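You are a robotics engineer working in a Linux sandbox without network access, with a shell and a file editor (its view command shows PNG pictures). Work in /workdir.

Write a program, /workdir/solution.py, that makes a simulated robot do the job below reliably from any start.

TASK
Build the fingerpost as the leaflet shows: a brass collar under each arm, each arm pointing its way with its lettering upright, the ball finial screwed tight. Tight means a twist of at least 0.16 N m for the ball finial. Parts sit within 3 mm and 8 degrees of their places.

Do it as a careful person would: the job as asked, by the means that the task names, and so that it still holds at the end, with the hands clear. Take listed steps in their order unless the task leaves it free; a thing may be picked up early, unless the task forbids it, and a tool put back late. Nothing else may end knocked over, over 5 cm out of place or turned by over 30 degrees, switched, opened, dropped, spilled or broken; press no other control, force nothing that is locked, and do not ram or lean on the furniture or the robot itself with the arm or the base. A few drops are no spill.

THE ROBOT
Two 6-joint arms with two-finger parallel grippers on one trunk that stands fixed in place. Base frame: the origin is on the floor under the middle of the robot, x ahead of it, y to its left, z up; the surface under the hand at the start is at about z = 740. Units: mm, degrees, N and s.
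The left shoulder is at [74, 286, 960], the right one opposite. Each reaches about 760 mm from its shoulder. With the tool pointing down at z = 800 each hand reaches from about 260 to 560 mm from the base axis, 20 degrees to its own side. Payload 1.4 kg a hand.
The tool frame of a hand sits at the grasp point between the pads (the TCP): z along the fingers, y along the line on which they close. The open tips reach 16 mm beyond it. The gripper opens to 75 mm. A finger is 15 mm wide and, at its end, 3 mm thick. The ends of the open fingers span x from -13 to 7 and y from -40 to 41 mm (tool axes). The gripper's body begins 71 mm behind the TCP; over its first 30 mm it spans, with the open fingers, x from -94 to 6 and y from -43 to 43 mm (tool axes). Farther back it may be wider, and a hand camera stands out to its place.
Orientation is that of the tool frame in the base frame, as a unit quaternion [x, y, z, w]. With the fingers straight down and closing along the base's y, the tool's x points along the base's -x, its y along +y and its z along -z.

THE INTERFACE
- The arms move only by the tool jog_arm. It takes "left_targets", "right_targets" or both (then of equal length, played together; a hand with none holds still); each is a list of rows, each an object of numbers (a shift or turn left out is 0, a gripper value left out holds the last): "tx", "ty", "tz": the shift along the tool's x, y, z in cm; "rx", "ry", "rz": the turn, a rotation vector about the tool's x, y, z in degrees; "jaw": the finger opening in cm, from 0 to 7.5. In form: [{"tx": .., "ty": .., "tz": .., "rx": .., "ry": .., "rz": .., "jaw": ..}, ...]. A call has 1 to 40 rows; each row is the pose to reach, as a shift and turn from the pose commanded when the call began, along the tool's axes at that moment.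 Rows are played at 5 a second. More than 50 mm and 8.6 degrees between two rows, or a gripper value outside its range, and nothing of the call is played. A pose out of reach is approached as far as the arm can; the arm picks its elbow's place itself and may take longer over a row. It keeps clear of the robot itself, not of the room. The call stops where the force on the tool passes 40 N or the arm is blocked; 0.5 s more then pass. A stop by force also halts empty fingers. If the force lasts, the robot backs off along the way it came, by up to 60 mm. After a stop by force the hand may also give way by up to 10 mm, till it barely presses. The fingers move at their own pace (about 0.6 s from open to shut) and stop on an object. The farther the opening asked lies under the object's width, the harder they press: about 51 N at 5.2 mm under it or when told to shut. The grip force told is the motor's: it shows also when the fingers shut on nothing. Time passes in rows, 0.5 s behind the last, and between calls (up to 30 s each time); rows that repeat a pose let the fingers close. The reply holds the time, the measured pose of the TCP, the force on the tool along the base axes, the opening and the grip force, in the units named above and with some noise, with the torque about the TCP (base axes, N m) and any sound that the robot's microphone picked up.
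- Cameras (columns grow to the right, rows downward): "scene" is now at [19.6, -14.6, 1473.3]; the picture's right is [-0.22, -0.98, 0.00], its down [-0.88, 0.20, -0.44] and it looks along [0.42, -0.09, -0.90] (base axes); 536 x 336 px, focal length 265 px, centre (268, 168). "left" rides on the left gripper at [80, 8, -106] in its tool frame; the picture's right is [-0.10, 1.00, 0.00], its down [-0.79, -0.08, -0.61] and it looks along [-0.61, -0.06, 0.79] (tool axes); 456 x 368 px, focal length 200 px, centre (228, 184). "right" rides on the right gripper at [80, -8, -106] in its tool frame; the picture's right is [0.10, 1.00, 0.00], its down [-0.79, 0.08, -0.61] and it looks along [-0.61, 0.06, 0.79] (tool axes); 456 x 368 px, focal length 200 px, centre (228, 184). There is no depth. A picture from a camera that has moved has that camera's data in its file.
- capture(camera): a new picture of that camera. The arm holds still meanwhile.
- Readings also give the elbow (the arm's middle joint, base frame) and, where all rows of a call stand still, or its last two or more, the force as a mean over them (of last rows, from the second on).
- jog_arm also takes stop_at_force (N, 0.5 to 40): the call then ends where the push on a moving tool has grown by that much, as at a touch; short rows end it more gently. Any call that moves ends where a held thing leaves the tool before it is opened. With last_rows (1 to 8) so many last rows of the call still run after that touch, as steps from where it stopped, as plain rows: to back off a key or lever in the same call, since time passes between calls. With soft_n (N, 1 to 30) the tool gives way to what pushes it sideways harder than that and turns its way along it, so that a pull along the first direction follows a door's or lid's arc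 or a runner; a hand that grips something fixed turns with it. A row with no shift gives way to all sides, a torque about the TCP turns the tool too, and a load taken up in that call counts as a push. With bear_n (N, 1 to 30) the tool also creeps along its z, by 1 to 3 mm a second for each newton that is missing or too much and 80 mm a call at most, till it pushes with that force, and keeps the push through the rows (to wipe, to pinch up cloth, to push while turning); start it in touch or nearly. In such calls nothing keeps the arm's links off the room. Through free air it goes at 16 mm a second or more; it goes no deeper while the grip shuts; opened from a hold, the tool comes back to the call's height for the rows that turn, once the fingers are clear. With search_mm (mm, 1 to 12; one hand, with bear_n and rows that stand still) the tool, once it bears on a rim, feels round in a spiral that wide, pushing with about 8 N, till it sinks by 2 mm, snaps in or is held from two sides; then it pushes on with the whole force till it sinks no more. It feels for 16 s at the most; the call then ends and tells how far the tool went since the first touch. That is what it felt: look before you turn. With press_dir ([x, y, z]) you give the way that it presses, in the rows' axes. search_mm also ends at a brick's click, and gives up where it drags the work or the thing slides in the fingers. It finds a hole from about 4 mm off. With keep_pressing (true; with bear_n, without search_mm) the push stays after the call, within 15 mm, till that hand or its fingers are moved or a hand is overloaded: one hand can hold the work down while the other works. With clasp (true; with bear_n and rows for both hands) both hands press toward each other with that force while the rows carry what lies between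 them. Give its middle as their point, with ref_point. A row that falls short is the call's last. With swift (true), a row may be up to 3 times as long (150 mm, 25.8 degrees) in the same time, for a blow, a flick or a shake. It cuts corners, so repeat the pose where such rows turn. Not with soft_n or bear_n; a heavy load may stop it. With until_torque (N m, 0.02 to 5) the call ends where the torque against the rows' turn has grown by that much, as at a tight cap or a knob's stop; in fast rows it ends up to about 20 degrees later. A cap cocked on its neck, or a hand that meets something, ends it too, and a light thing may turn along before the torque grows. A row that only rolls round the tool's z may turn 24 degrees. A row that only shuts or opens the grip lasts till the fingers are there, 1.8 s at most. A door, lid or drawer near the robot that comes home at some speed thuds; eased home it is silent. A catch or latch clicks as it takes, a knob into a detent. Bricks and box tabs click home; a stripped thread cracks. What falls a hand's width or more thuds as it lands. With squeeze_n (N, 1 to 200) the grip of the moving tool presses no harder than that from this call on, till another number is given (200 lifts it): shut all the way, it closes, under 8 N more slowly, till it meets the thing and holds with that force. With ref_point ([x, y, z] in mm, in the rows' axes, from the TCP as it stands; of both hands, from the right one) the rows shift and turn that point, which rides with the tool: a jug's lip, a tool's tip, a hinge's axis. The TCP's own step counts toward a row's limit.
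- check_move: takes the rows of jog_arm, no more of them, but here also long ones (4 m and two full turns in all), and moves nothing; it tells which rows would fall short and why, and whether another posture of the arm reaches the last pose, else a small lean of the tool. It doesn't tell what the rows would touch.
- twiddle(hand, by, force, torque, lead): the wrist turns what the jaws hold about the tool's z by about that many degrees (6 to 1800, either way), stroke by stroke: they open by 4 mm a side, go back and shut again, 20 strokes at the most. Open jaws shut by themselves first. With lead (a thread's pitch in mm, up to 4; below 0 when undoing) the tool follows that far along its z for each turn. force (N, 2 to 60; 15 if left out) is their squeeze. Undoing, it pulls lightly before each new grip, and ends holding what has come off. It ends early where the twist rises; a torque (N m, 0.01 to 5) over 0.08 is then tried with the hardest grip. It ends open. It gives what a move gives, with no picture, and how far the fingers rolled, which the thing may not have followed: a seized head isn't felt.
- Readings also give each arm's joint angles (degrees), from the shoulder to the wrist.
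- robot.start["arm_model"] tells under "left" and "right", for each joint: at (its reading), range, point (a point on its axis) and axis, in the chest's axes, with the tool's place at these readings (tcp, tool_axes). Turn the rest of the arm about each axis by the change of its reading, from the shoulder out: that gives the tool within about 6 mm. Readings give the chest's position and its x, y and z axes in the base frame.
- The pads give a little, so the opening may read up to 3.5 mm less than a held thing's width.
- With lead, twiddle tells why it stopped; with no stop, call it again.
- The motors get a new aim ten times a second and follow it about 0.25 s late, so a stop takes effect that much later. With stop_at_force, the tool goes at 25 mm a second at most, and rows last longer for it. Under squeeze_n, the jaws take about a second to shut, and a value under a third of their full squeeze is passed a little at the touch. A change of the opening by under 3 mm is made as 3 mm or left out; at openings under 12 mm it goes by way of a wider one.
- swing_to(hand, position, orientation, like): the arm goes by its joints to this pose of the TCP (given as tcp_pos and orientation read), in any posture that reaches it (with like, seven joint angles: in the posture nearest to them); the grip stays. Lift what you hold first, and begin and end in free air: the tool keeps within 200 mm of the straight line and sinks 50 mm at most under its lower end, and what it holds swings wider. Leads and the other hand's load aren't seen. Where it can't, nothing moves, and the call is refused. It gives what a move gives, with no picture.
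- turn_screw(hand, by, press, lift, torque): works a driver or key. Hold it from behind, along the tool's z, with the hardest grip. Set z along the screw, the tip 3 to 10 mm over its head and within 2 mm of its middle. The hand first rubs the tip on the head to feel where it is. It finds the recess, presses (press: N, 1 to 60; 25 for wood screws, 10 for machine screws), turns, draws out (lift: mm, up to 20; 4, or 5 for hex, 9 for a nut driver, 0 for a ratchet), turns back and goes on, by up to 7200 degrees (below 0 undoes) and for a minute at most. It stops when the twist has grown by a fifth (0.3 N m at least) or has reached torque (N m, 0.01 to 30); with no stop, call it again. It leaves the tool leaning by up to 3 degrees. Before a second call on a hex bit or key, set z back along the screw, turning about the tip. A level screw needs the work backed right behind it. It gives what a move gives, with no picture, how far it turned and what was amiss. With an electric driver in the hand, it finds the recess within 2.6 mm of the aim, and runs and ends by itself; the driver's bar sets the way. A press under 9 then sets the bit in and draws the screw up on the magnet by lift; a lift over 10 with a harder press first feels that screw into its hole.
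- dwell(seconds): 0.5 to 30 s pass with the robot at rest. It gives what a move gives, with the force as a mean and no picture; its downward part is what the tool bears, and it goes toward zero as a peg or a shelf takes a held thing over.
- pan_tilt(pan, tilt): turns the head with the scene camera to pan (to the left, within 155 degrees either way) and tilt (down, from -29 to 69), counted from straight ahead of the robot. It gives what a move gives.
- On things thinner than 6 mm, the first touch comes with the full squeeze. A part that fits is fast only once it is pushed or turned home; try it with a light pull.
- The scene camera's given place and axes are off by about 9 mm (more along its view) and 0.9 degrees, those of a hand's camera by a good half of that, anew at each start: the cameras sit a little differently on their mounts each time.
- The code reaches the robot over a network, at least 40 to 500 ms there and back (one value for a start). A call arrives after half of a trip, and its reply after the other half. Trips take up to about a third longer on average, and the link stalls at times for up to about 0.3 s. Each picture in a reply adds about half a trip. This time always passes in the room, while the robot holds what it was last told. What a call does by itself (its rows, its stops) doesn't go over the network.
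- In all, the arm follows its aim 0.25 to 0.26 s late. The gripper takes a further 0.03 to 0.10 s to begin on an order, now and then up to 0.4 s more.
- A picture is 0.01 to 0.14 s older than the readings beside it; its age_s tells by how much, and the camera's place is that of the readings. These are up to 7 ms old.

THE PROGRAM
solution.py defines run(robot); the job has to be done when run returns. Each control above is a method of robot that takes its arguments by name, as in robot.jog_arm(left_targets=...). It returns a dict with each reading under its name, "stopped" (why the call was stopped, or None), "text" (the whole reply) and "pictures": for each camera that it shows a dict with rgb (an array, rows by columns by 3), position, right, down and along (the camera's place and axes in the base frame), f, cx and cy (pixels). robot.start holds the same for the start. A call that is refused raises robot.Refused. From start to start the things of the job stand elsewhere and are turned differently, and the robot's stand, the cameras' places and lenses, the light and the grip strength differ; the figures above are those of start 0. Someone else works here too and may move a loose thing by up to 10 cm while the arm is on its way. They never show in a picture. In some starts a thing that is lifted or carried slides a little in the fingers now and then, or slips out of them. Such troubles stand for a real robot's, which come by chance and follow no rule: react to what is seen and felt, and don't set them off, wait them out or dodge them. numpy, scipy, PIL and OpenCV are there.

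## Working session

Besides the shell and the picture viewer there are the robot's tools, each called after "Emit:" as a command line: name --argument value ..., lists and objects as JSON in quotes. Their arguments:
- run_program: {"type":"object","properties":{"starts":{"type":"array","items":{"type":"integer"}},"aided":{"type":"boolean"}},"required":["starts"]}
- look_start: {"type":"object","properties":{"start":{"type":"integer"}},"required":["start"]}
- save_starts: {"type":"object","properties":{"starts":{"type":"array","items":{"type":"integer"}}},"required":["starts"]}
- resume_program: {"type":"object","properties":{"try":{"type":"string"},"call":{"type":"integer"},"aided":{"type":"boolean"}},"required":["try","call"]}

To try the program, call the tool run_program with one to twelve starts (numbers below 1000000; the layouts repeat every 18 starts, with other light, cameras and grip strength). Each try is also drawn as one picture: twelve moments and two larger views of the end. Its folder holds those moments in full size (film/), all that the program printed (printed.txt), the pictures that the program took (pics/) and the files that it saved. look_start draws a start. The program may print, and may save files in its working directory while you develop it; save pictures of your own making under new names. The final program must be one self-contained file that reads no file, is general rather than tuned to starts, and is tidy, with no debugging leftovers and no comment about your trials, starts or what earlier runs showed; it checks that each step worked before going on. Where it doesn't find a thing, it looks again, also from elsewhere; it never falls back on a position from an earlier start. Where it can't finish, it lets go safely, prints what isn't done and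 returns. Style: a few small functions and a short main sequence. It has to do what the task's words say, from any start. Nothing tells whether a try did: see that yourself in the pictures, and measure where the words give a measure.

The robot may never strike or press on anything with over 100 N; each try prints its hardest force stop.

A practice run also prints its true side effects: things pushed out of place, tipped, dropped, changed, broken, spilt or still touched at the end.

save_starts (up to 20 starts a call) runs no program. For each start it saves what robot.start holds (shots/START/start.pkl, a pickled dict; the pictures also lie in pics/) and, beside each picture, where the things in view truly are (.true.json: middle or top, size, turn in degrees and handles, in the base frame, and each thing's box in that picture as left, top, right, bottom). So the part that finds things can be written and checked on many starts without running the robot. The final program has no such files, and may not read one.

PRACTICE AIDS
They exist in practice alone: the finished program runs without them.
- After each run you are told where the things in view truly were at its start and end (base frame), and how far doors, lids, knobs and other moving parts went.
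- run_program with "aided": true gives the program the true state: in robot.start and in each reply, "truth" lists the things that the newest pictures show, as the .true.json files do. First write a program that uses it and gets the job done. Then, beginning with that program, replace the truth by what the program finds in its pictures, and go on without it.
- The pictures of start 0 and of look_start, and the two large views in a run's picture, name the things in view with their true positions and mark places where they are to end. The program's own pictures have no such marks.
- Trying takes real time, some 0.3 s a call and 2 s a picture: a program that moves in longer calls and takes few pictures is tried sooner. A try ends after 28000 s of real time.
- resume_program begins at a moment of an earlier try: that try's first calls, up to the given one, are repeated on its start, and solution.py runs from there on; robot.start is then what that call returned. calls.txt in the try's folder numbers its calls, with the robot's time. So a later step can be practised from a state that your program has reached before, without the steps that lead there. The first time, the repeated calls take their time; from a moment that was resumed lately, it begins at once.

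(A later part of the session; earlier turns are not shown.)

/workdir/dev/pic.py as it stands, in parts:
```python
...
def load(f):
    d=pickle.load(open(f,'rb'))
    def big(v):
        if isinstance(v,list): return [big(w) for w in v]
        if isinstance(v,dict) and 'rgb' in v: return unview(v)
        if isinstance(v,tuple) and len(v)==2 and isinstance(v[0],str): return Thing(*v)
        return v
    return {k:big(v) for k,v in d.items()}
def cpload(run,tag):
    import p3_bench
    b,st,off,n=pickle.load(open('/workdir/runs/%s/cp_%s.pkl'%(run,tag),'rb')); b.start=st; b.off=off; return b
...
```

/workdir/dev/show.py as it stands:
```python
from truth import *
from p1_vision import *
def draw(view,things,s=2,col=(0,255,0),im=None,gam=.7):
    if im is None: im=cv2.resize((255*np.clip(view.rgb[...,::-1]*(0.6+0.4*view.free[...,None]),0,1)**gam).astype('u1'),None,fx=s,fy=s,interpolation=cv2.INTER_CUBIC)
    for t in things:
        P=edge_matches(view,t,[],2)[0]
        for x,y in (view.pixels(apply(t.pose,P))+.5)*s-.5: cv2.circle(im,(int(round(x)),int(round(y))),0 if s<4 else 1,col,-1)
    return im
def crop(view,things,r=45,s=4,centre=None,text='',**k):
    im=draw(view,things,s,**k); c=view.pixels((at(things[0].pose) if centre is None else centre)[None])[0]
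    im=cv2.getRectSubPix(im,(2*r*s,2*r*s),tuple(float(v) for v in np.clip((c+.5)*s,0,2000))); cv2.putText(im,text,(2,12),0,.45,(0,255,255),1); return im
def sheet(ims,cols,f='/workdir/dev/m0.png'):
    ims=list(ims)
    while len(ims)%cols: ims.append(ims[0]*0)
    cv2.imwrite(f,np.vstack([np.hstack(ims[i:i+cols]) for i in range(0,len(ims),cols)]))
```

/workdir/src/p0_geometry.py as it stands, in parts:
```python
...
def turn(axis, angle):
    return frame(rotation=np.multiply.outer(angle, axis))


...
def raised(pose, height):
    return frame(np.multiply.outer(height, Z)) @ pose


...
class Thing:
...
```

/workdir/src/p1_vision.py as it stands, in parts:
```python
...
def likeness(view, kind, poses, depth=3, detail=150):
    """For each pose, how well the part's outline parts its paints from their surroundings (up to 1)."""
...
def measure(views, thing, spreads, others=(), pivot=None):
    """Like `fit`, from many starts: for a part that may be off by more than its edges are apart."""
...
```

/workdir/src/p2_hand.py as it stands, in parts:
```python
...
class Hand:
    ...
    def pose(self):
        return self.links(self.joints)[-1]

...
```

View /workdir/runs/026_start0/film.png

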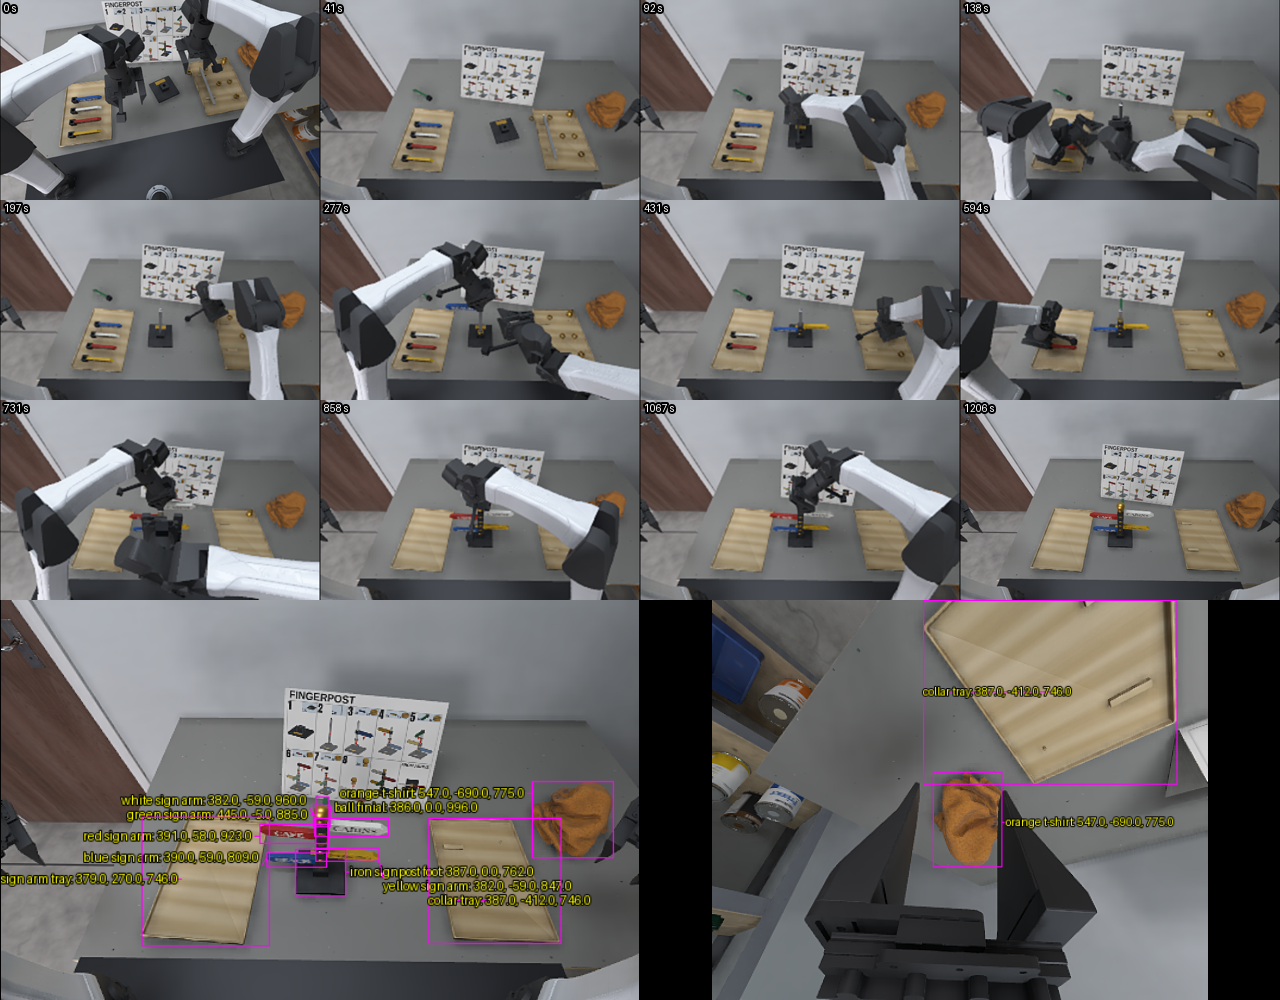

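```bash
cd /workdir/runs; grep -v " spot \| cal \[\|plates\|beside\|lifted\|  grip" 026_start0/log.txt | cut -c1-150 | tail -n +8 | grep -v "stroke [0-9] \|stroke 1[0-7] "
```

```text
  66   95s CHECKPOINT foot cpu 15 
  68   99s locate post 30 0.75 0.98 ERR [ 0.7 -1.9  0.6] 0.5
  72  105s   stud [[0.88, 0.88], [0.91, 0.67]] [-0.9 -2.2  0.  -0.1  0.1 -0.4] ERR [ 0.1 -1.3  0.4] 0.6
  72  105s plan post hand 0 cost 0.3 take 0.2/0.0 w 34 final [385.5   0.2 973.6] q [-6. 48. 79. 70.  2. -3.] [ 59.  32. 118. -29.  57.  28.] 
  76  109s pregrasp post 0.98 [-1.7  0.9  0.3  0.   0.   0.1] ERR [-1.6 -0.6  0.7] 0.6
  93  136s   views (-107, 237, 3.5) (-38, 198, 3.2) own 3.0 
  93  136s   base foot 0.81 [-2.4 -1.7  0.8 -0.3  0.2 -0.2] 
  93  136s   base foot 0.78 [-1.4 -2.7  3.5 -0.5  0.2 -0.1] 
  93  136s   part post 0.88 [ 0.1 -1.5 -0.8 -0.2  0.9  0.6] REL [1.7 0.5 0.9] true [ -1.  -1. 283.] 
 100  142s   at rim [-1.   0.9 -0.3  0.2 -0.1  0.1] [ 0.2 -2.3  0.5] 
 101  145s   pressed [-1.6  0.9 -0.9  1.6 -1.2 -0.7] [-0.2  0.4  2. ] 
 110  162s   views (-107, 237, 3.5) (-38, 237, 3.6) own 1.0 
 110  162s   base foot 0.82 [-1.1 -0.9  1.4 -0.3  0.2  0.1] 
 110  162s   base foot 0.81 [ 1.9 -4.   1.2 -0.2  0.2 -0.8] 
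 110  162s   part post 0.92 [-0.7  2.4  3.1  0.3 -0.3  0.4] REL [1.6 0.6 2.4] true [ -2.2   3.  287. ] 
 117  168s   at rim [ 0.1  0.2  0.4 -0.   0.3 -0.5] [ 0.7  3.3 -0.5] 
 118  171s   pressed [ -0.2  -0.4 -11.5   0.2   0.1  -0.4] [ 2.3  3.5 -4.1] 
 120  177s   lowered [ 0.4 -0.5  2.  -0.1 -0.1 -0. ] [-2.4  0.9  3.9] 
 124  183s   seat post 0.89 -0.11 [ 0.9 -0.2  0.6 -0.  -0.2  0.5] ERR [0.  0.  0.2] 0.2
 124  183s CHECKPOINT post cpu 21 
 126  187s locate collar 30 0.92 0.89 ERR [-0.  -0.8 -0.1]
 126  187s plan collar hand 0 cost 0.7 take 0.2/0.0 w 48 final [385.5   0.2 929.5] q [12. 49. 76. 55. 35. 89.] [41. 16. 86. 45. -2.  0.] 
 131  194s pregrasp collar 0.9 [-0.5  1.8 -0.7  0.   0.  -0. ] ERR [-0.6  1.  -0.7]
 145  214s   views (-51, 163, 3.0) own 48.0 
 146  214s   base post 0.83 [-2.9 -0.3  3.3 -0.2  0.6 -0.5] 
 146  214s   base post 0.87 [ 0.5 -0.   1.  -0.1  0.   0.2] 
 146  214s   part collar 0.84 [-1.  -0.1  0.3  2.2  0.2 -0.3] REL [ 0.9 -0.9  1.7] true [-2.  0. 24.] 
 153  221s   at rim [ 0.8  0.3  1.5  0.2 -0.2 -0.2] [0.7 1.7 0.5] 
 154  224s   pressed [  2.1  -0.8 -11.5  -0.1  -0.1  -0.7] [4.9 4.9 1.8] 
 156  230s   lowered [-0.5  0.9  4.7  0.2 -0.2  0.2] [0.4 0.5 1. ] 
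      [157] heard: thud
 160  235s   seat collar 0.83 0.53 [ 0.9  0.3  0.2  0.  -0.1 -0. ] ERR [ 0.9  1.1 -0.2]
 163  243s locate blue 30 0.5 0.94 ERR [1.5 0.3 0.3] 0.9
 163  243s plan blue hand 1 cost 1.2 take 0.4/0.0 w 46 final [385.5   0.2 936.7] q [ -6.  42.  88.  54. -36. -93.] [-36.  26.  70.  65.  27.  49.] 
 167  250s pregrasp blue 0.89 [ 2.2 -1.2 -0.3  0.   0.2  0.2] ERR [ 3.9 -0.8  0. ] 1.1
 183  274s   views (6, 163, 3.7) own -94.0 
 184  274s   base post 0.75 [-1.6  2.   1.6 -0.1  0.1  1. ] 
 184  274s   base post 0.94 [ 0.4  1.1  0.   0.  -0.1 -1.7] 
 184  274s   part blue 0.87 [-0.7 -3.9 -0.6 -3.5 -0.3  0.2] REL [ 0.3 -0.6  0.4] true [-2. -2. 30.] 
 191  280s   at rim [-0.3 -1.  -0.5  0.1  0.2 -0.2] [ 4.8 -3.6  2.4] 
 192  284s   pressed [-1.4 -0.7 -7.8 -0.1  0.2 -0.3] [ 4.3 -3.3  1.6] 
 194  290s   lowered [-1.1 -0.5 -1.3 -0.2  0.1 -0.3] [ 5.  -3.2  0.8] 
      [195] heard: thud
 198  296s   seat blue 0.77 0.63 [ 0.2  0.7  0.6 -1.4 -0.2  1.6] ERR [-2.1  0.5  0. ] 1.6
 198  296s CHECKPOINT blue cpu 30 
 202  310s locate collar 30 0.9 0.94 ERR [ 0.3 -0.1 -0.5]
 202  310s plan collar hand 0 cost 0.6 take 0.1/0.0 w 48 final [385.5   0.2 929.5] q [-10.  38.  97.  17.  -0.   1.] [ 39.  21.  77.  55. -10. -14.] 
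 206  314s pregrasp collar 0.92 [ 1.3  0.1  0.  -0.  -0.   0.1] ERR [ 1.6  0.1 -0.4]
 219  333s   views (-36, 163, 3.2) own 63.0 
 220  333s   base post 0.8 [-1.9 -0.8  1.5 -0.4  0.5  0. ] 
 220  333s   base post 0.9 [ 0.4  0.7  0.8 -0.   0.   0.4] 
 220  333s   part collar 0.72 [-0.6 -2.5  0.2 -2.2 -0.5  0.1] REL [ 1.5 -0.7 -0.1] true [-4. -1. 28.] 
 227  340s   at rim [-0.1 -0.7  0.7 -0.  -0.  -0.1] [-2.8 -1.5 -1.8] 
 228  343s   pressed [ 0.3 -0.5 -8.5 -0.3 -0.  -0.3] [-2.4 -0.9 -2.9] 
 230  349s   lowered [ 2.  -0.4  5.   0.4 -0.5 -0.1] [1.9 1.1 2.8] 
      [231] heard: thud
 234  356s   seat collar 0.9 0.6 [ 2.  -0.4  0.5  0.2 -0.   0.1] ERR [ 1.  -0.6  0.1]
 237  364s locate yellow 30 0.76 0.95 ERR [0.2 0.3 0.4] 0.6
 237  364s plan yellow hand 1 cost 4.1 take 1.8/0.0 w 46 final [385.5   0.2 936.7] q [ 17.  17. 129.  45.  22. 112.] [-39.  32.  59.  76.  19.  49.] 
 241  370s pregrasp yellow 0.87 [-1.3  1.1 -0.1  0.   0.1  0.6] ERR [-0.5  1.4  0.3] 1.2
 253  392s   views (2, 237, 4.1) own -95.0 
 254  392s   base post 0.8 [-1.   0.8 -0.3  0.  -0.   0.2] 
 254  392s   base post 0.83 [ 0.6  1.2 -0.6 -0.  -0.2 -1.6] 
 254  392s   part yellow 0.85 [-1.  -2.6  0.6  0.  -0.9  0.5] REL [ 0.6 -1.   0.6] true [-1. -1. 33.] 
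 261  400s   at rim [-0.4 -0.7 -2.5  0.1  0.1 -0.1] [ 4.8 -3.3  1.5] 
 262  402s   pressed [ -0.4  -1.4 -11.4   0.1   0.1  -0.3] [-0.7  1.1 -0.7] 
 264  410s   lowered [-1.2 -0.5 -1.3  0.4  0.2 -0.1] [ 2.3 -2.1  1.1] 
 268  416s   seat yellow 0.85 0.75 [-0.4 -1.5  0.8 -0.4 -0.3 -0.4] ERR [-1.2 -0.7  0.6] 0.2
 268  416s CHECKPOINT yellow cpu 43 
 271  423s locate collar 30 0.88 0.97 ERR [-0.9 -1.7  0.4]
 271  423s plan collar hand 0 cost 0.6 take 0.0/0.0 w 48 final [385.5   0.2 929.5] q [ -8.  29. 112.  28.  34.  70.] [41. 16. 86. 45. -2.  0.] 
 276  429s pregrasp collar 0.89 [ 0.7  0.4 -0.8  0.   0.   0. ] ERR [-0.2 -1.4 -0.3]
 288  448s   views (-51, 163, 3.0) own 48.0 
 289  448s   base post 0.82 [-2.5 -1.2  3.3 -0.2  0.5 -0.8] 
 289  448s   base post 0.85 [ 0.6  0.6  1.2 -0.2 -0.1 -0. ] 
 289  448s   part collar 0.81 [-0.8 -0.7 -0.1  1.3 -0.5 -0.1] REL [ 0.3 -1.5  1.3] true [-2.  1. 25.] 
 296  455s   at rim [ 0.8  0.  -3.3 -0.   0.2 -0. ] [1.  0.2 0.7] 
 297  458s   pressed [  0.1  -1.1 -14.7  -0.2   0.2  -0.1] [-2.9 -1.7 -2.3] 
 299  465s   lowered [ 1.2 -1.   3.6  0.3 -0.2 -0.1] [1.6 1.6 1.6] 
 303  469s   seat collar 0.81 0.56 [ 1.5 -1.   0.9  0.1  0.   0.1] ERR [ 0.4 -1.2  0.5]
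 306  477s locate green 30 0.84 0.93 ERR [ 4.1 -2.4  0.6] 0.1
 306  477s plan green hand 1 cost 1.5 take 0.6/0.0 w 46 final [385.5   0.2 936.7] q [ -7.  70.  35.  58. -37. -61.] [-49.  21.  79.  54. -29. -41.] 
 310  483s pregrasp green 0.93 [ 0.7  0.3  0.5  0.2 -0.   0.5] ERR [ 4.4 -1.8  1.3] 0.6
 327  506s   views (82, 198, 3.7) own -4.0 
 328  506s   base post 0.83 [-0.3  0.2 -0.8  0.  -0.3 -5.7] 
 328  506s   base post 0.88 [ 1.1 -1.2  0.2 -0.2 -0.  -2.1] 
 328  506s   part green 0.87 [-0.9  1.5  1.2  0.3 -0.4  1.4] REL [0.1 1.6 2. ] true [-1.  0. 31.] 
 335  513s   at rim [-0.4 -0.3 -0.   0.1  0.1 -0.1] [ 1.6 -1.3 -0.1] 
 336  516s   pressed [ 0.  -1.5 -9.1 -0.1 -0.2 -0.4] [ 4.9 -4.8  0.6] 
 338  522s   lowered [ 0.7 -1.   5.3 -0.2 -0.2  0. ] [ 2.3 -3.6  1.5] 
 342  529s   seat green 0.87 0.72 [ 1.8  0.1  0.4 -0.1 -0.1 -0.7] ERR [ 0.8  0.7 -0. ] 0.1
 342  529s CHECKPOINT green cpu 52 
 345  536s locate collar 30 0.9 0.95 ERR [ 0.9 -0.6  0.2]
 345  536s plan collar hand 0 cost 0.6 take 0.0/0.0 w 48 final [385.5   0.2 929.5] q [-17.  32. 108.  26.  32.  63.] [41. 16. 86. 45. -2.  0.] 
 349  541s pregrasp collar 0.92 [ 0.  -0.5 -0.6  0.1  0.   0. ] ERR [ 1.  -1.2 -0.5]
 363  561s   views (-51, 163, 3.0) own 47.0 
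 364  561s   base post 0.65 [-2.5 -0.2  0.2 -0.3  0.5 -1. ] 
 364  561s   base post 0.84 [ 0.5  0.8  1.1 -0.1 -0.  -0.4] 
 364  561s   part collar 0.78 [-0.9 -1.8 -0.3 -0.4 -0.6  0. ] REL [ 0.5 -0.3  0.1] true [-2.  0. 26.] 
 371  568s   at rim [ 0.8  0.5 -0.4  0.1 -0.3 -0.1] [1.2 1.6 0.7] 
 372  571s   pressed [  1.   -1.8 -14.9  -0.3   0.2  -0.5] [2.6 1.6 0.5] 
 374  577s   lowered [ 1.4  0.   4.5 -0.1 -0.3  0. ] [1.1 0.3 1. ] 
 378  582s   seat collar 0.89 0.61 [-0.1  0.9  1.3  0.1  0.1  0.1] ERR [-0.1  0.7  1. ]
 381  589s locate red 30 0.61 0.96 ERR [0.1 0.9 0. ] 0.8
 381  589s plan red hand 1 cost 1.3 take 0.4/0.0 w 46 final [385.5   0.2 936.7] q [ -7.  24. 121.  40. -36. -94.] [-36.  26.  70.  65.  27.  49.] 
 385  596s pregrasp red 0.91 [ 2.3 -0.4  0.2  0.   0.2 -0. ] ERR [2.3 0.5 0.2] 0.8
 401  620s   views (6, 163, 3.7) own -94.0 
 402  620s   base post 0.76 [-0.7  2.2  1.4 -0.2 -0.  -1.2] 
 402  620s   base post 0.92 [-0.1  0.2 -0.1 -0.  -0.1 -2.1] 
 402  620s   part red 0.87 [-0.2 -0.5  1.2 -0.1 -0.3 -0.2] REL [0.2 0.2 1.1] true [-1. -1. 35.] 
 409  627s   at rim [ 0.5  0.1  0.  -0.1 -0.1  0.1] [ 1.7 -0.6  2.1] 
 410  630s   pressed [-0.8 -0.3 -9.2 -0.2 -0.7 -0.1] [ 7.7 -4.   2.2] 
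 412  637s   lowered [ 0.9  0.4  3.  -0.2 -0.2  0.4] [-0.1 -0.8  0.4] 
 416  641s   seat red 0.68 0.6 [-0.6 -0.7  0.6 -0.4 -0.1  0.2] ERR [-2.4 -1.   2.1] 0.8
 416  641s CHECKPOINT red cpu 61 
 419  648s locate collar 30 0.9 0.96 ERR [ 1.  -1.5 -0. ]
 419  648s plan collar hand 0 cost 1.0 take 0.1/0.0 w 48 final [385.5   0.2 941.6] q [-22.  22. 124.  25.  34.  73.] [ 35.  24.  71.  65. -28. -46.] 
 424  655s pregrasp collar 0.88 [-1.2 -1.3 -0.8  0.1  0.  -0. ] ERR [-0.2 -2.8 -0.8]
 436  675s   views (-20, 163, 3.0) own 93.0 
 437  675s   base post 0.69 [ 1.2 -3.1  1.6 -0.3  0.1 -0. ] 
 437  675s   base post 0.85 [ 1.7  1.5  1.5 -0.  -0.1 -0.2] 
 437  675s   part collar 0.74 [-2.1 -2.6 -1.7 -1.4  0.6 -0. ] REL [ 0.2 -0.8 -0.8] true [-4. -2. 27.] 
 444  682s   at rim [ 0.5 -1.1  1.9 -0.1 -0.2  0.2] [6.5 5.1 2.7] 
 445  685s   pressed [ 0.7 -1.6 -9.7 -0.3 -0.2  0.1] [-1.1 -0.6 -1.9] 
 447  691s   lowered [ 0.3  0.5  4.3  0.1 -0.5  0.1] [1.9 0.7 2.4] 
 451  695s   seat collar 0.83 0.72 [ 2.9 -0.   0.3  0.2 -0.2 -0.1] ERR [ 1.9  0.7 -0.1]
 454  703s locate white 30 0.48 0.88 ERR [0.2 0.8 0.4] 0.7
 454  703s plan white hand 1 cost 2.5 take 0.9/0.0 w 46 final [385.5   0.2 960.6] q [ 13.  35.  99.  57.  28. 108.] [-37.  29.  59.  76.  23.  49.] 
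 458  710s pregrasp white 0.85 [-0.9  1.7 -0.  -0.1  0.3  0.3] ERR [-0.3  2.5  0.5] 1.0
 469  728s   views (2, 237, 4.1) own -95.0 
 470  728s   base post 0.84 [-1.   1.4  0.4 -0.  -0.   0.3] 
 470  728s   base post 0.87 [ 1.4  1.5  0.1 -0.   0.  -0.6] 
 470  728s   part white 0.81 [-1.9 -3.   0.5  0.2 -0.6  0.4] REL [-0.5 -1.1  0.3] true [ 0.  0. 36.] 
 477  735s   at rim [ 0.5 -0.4 -2.5 -0.   0.1 -0.2] [ 1.7 -2.   1.3] 
 478  738s   pressed [ 0.  -0.8 -8.5 -0.3 -0.1 -0.4] [ 0.5 -1.1  0.5] 
 480  744s   lowered [ 1.2 -1.8  1.6 -0.4  0.1 -0.2] [ 3.3 -1.5  2.1] 
 484  749s   seat white 0.85 0.46 [ 2.2  0.5  1.   0.1 -0.1 -0.2] ERR [0.6 1.2 1.3] 0.6
 484  749s CHECKPOINT white cpu 72 
 487  757s locate finial 30 0.72 0.91 ERR [ 1.9 -1.2 -0.6]
 487  757s plan finial hand 0 cost 5.9 take 0.4/0.0 w 54 stage [ 429.4 -182.8  766. ] q [-26.  41. 103. -11. -17. -13.] [ -2.  58.  70.  63. -41.  26.
 492  772s pregrasp finial 0.94 [-1.2 -2.8  0.3  0.   0.1 -0.5] ERR [ 0.7 -4.1 -0.3]
 502  785s   inspect 0.75 [ 0.8  0.3  0.3 -0.  -0.2 -0. ] 
 506  790s   put [-2.3  0.1 -2.1 -0.5  0.2  0.2] [1.8 0.2 1.5] 
 510  796s locate finial 30 0.68 0.91 ERR [-0.2 -0.1 -0.5]
 510  796s plan finial hand 0 cost 0.3 take 0.1/0.0 w 54 final [ 385.5    0.2 1000.1] q [  9.  36.  96.  37. -33. -65.] [41. 16. 71. 60. -2.  0.] 
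 515  804s pregrasp finial 0.86 [ 1.  -1.5  0.  -0.   0.   0. ] ERR [ 0.8 -1.6 -0.5]
 529  823s   views (-51, 163, 2.1) own 48.0 
 530  823s   base white 0.75 [ 0.9 -2.   4.4 -0.   0.1 -1.1] 
 530  823s   base white 0.86 [ 2.1 -0.4  0.6  0.2 -0.  -0.2] 
 530  823s   part finial 0.91 [-2.4  0.5  0.2  0.2  1.2  0.4] REL [ 0.2 -0.1 -0.3] true [-3.  1. 72.] 
 537  830s   at rim [ 0.3  0.5  1.7  0.1 -0.3 -0.1] [3.2 3.  1.3] 
 538  833s   pressed [-0.1 -0.4 -2.4  1.2 -0.4 -0.3] [1.7 1.9 3.2] 
 638 1159s   stroke 18 30.5 [0.15, -0.07, 0.09] [-4.3 -8.3 -5.7] [-0.1  2.1 -2.6  0.6  0.8  0.2] 
 643 1176s   stroke 19 30.5 [0.02, -0.1, 0.1] [-0.7 -2.2 -0.1] [ 0.8  0.1 -0.9  1.   0.   0.6] 
 650 1194s   stroke 20 30.5 [0.07, 0.01, 0.46] [-2.7 -8.5  0.1] [ 0.8  1.7 -1.2  0.   0.3  1.3] 
 654 1200s   seat finial 0.74 0.71 [ 2.8  1.5  0.4 -0.1  0.  -0.3] ERR [ 2.7  1.3 -0.5]
```

```bash
cd /workdir/runs; tail -n 7 026_start5/log.txt | cut -c1-170; echo; grep -n "red\|white" 026_start16/log.txt | grep -v spot | cut -c1-190; tail -n 6 026_start16/log.txt | cut -c1-170; cd ../dev; export OMP_NUM_THREADS=1; cat > va.py <<'E'
from pic import *
def showalign(f,r=60,s=4):
    d=load(f); ims=[]
    for v in d['views']: ims.append(crop(v,[d['base'],d['part']],r,s,d['point']))
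    return ims
if __name__=='__main__':
    sheet(sum([showalign(f) for f in sys.argv[1:]],[]),4)
E
python va.py $(ls ../runs/026_start5/d/*align* | tail -2)
```

```text
 214  330s plan yellow hand 1 cost 1.3 take 0.7/0.0 w 46 final [382.4  -0.3 937.3] q [ 23.  12. 138.  15. -27. -63.] [-48.  22.  73.  62. -20. -44.] 
 218  336s pregrasp yellow 0.89 [-0.5  1.5  0.  -0.   0.1  0.4] ERR [-3.1 -1.5  1.3] 0.3
 221  340s   grip [-0.2 -0.   0.1 -0.2  0.  -0. ] [0.  0.8 2.4] 
 223  342s   lifted 23.5 [ 5.4  0.  -4.6] 
 230  356s   views (81, 163, 3.3) own -3.0 
 231  356s   base post 0.83 [-2.6 -0.1  0.9 -0.1 -0.5 -0.3] 
 231  356s   base post -0.0 [ 0. -0.  0.  0. -0. -0.] 

59: 110  178s   lowered [-0.8  0.7  4.7  0.1 -0.1 -0. ] [-2.3 -1.   0.6] 
73: 145  241s   lowered [ 0.4 -0.2  4.4 -0.5 -0.1  0.1] [-1.2  1.6  0.1] 
78: 152  258s   beside white 0.91 ERR [-0.8  1.6 -0.2] 0.7
95: 199  333s   lowered [ 0.3 -0.3  5.1 -0.1 -0.1 -0.1] [-0.4  0.1  1. ] 
112: 232  390s   lowered [ 0.1  0.9  7.1  0.5 -0.5  0.1] [ 0.8 -0.2  0. ] 
117: 240  405s   beside red 0.92 ERR [-0.6 -2.5  0.6] 1.2
128: 271  454s   lowered [ 0.2  0.8  3.2 -0.2 -0.4 -0. ] [ 0.9 -0.9  0.6] 
144: 307  513s   lowered [ 0.4 -0.2  3.9  0.2 -0.1  0.2] [0.4 0.6 1.7] 
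165: 363  606s   lowered [-1.3 -0.7  1.8 -0.  -0.1  0.1] [ 6.6 -0.9  0.8] 
181: 401  665s   lowered [ 0.1  0.4  5.3  0.2 -0.2  0. ] [1.2 1.9 1.5] 
183: 409  680s locate red 30 0.67 0.85 ERR [-1.1 -2.   1. ] 1.0
184: 409  680s   beside white 0.63 ERR [ -2.8 -18.3   0.4] 0.6
185: 409  680s plan red hand 1 cost 6.7 take 0.8/0.0 w 46 stage [329.6 -73.6 753. ] q [ 40.  62.  53.  82.  14. -36.] [-65.  56.  66.  59. -17.  93.] 
186: 413  688s pregrasp red 0.91 [-1.3 -0.3  0.3  0.1  0.1  0.9] ERR [-1.5 -2.5  1.3] 0.1
 409  680s locate red 30 0.67 0.85 ERR [-1.1 -2.   1. ] 1.0
 409  680s   beside white 0.63 ERR [ -2.8 -18.3   0.4] 0.6
 409  680s plan red hand 1 cost 6.7 take 0.8/0.0 w 46 stage [329.6 -73.6 753. ] q [ 40.  62.  53.  82.  14. -36.] [-65.  56.  66.  59. -17.  93.] 
 413  688s pregrasp red 0.91 [-1.3 -0.3  0.3  0.1  0.1  0.9] ERR [-1.5 -2.5  1.3] 0.1
 417  693s   grip [ 0.2  0.2 -2.1  0.2 -0.  -0.1] [-1.9 -1.5  3.5] 
 420  697s   lifted 23.5 [-6.5 -6.  -0.7] 
```

View /workdir/dev/m0.png

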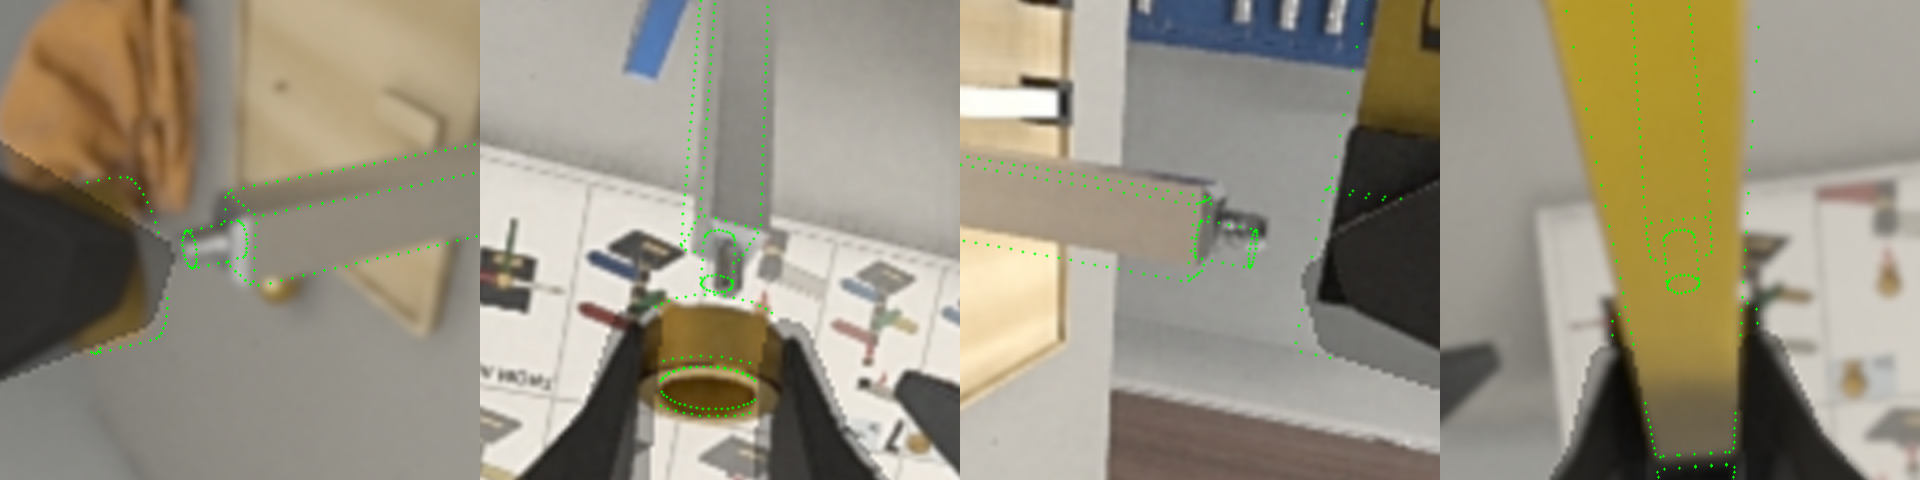

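```bash
cd /workdir/dev; export OMP_NUM_THREADS=1; cat > t.py <<'E'
from pic import *
from p6_steps import *
for s in (0,3,16):
    F=sorted(glob.glob(f'../runs/026_start{s}/d/*seat.pkl')); D=[load(f) for f in F]; b=cpload('026_start%d'%s,'post'); foot=b.built[0]
    parts=[Thing('post',raised(foot.pose,POST_TOP))]
    for i,(c,a) in enumerate(ARMS.items()): parts+=[Thing('collar',raised(foot.pose,BOSS+TIER*i+6)),Thing(c,raised(foot.pose,BOSS+TIER*i+25)@turn(Z,a))]
    parts.append(Thing('finial',raised(parts[0].pose,26.5)))
    for k,d in enumerate(D):
        o=[]
        for j in (k,k+1):
            if j>=len(parts): continue
            seen=Thing(parts[j].kind,parts[j].pose); sh=measure([d['view']],seen,[2.5,2.5,3,.7,.7,3],[foot]+parts[:j])
            o.append('%7s %.2f %5.2f'%(seen.kind,sh,likeness(d['view'],seen.kind,seen.pose[None])[0]))
        print(s,' | absent:'.join(o))
E
python t.py | paste - - ; cd ../runs; grep -h "stroke" 026_start3/log.txt | tail -4 | cut -c1-130;  grep "at rim\|pressed" 026_start3/log.txt | tail -4; grep -c pressed 026_start*/log.txt
```

```text
0    post 0.90 -0.11 | absent: collar -0.00  0.00	0  collar 0.83  0.53 | absent:   blue 0.43 -0.22
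0    blue 0.79  0.63 | absent: collar 0.54 -0.00	0  collar 0.90  0.60 | absent: yellow 0.28 -0.16
0  yellow 0.85  0.75 | absent: collar 0.52 -0.08	0  collar 0.80  0.56 | absent:  green 0.22  0.02
0   green 0.87  0.72 | absent: collar 0.35 -0.12	0  collar 0.90  0.61 | absent:    red 0.34  0.09
0     red 0.67  0.60 | absent: collar 0.45  0.04	0  collar 0.83  0.72 | absent:  white 0.40  0.14
0   white 0.85  0.46 | absent: finial 0.34  0.00	0  finial 0.73  0.72
3    post 0.89 -0.02 | absent: collar -0.00  0.00	3  collar -0.00  0.00 | absent:   blue -0.00  0.00
3    blue 0.82  0.70 | absent: collar 0.43 -0.00	3  collar 0.89  0.51 | absent: yellow 0.47 -0.10
3  yellow 0.75  0.77 | absent: collar 0.46 -0.01	3  collar 0.90  0.54 | absent:  green 0.32  0.03
3   green 0.88  0.69 | absent: collar 0.53  0.01	3  collar 0.74  0.59 | absent:    red 0.37  0.05
3     red 0.84  0.84 | absent: collar 0.35 -0.15	3  collar 0.80  0.64 | absent:  white 0.22 -0.10
3   white 0.78  0.55 | absent: finial 0.22 -0.16	3  finial 0.82  0.72
16    post 0.78 -0.22 | absent: collar -0.00  0.00	16  collar 0.91  0.40 | absent:   blue 0.27 -0.01
16    blue 0.87  0.69 | absent: collar 0.49 -0.13	16  collar 0.95  0.55 | absent: yellow 0.44 -0.04
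16  yellow 0.89  0.63 | absent: collar 0.33 -0.19	16  collar 0.89  0.58 | absent:  green 0.36 -0.02
16   green 0.84  0.54 | absent: collar 0.41 -0.03	16  collar 0.88  0.60 | absent:    red 0.39  0.06
 680 1295s   stroke 17 30.7 [0.01, -0.05, 0.11] [-3.5 -5.9 -0.6] [-0.4  1.2 -0.7  0.7  0.3  0.4] 
 684 1311s   stroke 18 30.7 [0.0, -0.05, 0.08] [-1.6 -3.6  0.1] [0.6 0.7 0.3 0.2 0.1 0.5] 
 689 1328s   stroke 19 30.7 [0.07, -0.02, 0.11] [-4.3 -7.6  0.7] [ 0.8  1.2 -0.5  0.7 -0.1  0.8] 
 694 1346s   stroke 20 30.5 [-0.02, 0.08, 0.43] [ 0.3 -1.9  0.6] [ 1.1  2.6  0.1  0.5 -0.1  1.6] 
 530  870s   at rim [-0.1 -0.1 -0.  -0.1  0.1  0.3] [ 1.4 -1.6  0.7] 
 531  874s   pressed [ -1.9  -0.3 -11.8   0.1   0.1  -0.3] [-5.4  6.8 -4.3] 
 592  983s   at rim [ 0.3  0.7  0.8  0.2 -0.  -0.4] [1.9 2.2 0.9] 
 593  986s   pressed [-1.5  0.5 -1.8  0.6 -0.6 -0.8] [0.  0.1 3. ] 
026_start0/log.txt:13
026_start16/log.txt:8
026_start3/log.txt:13
026_start5/log.txt:4
```

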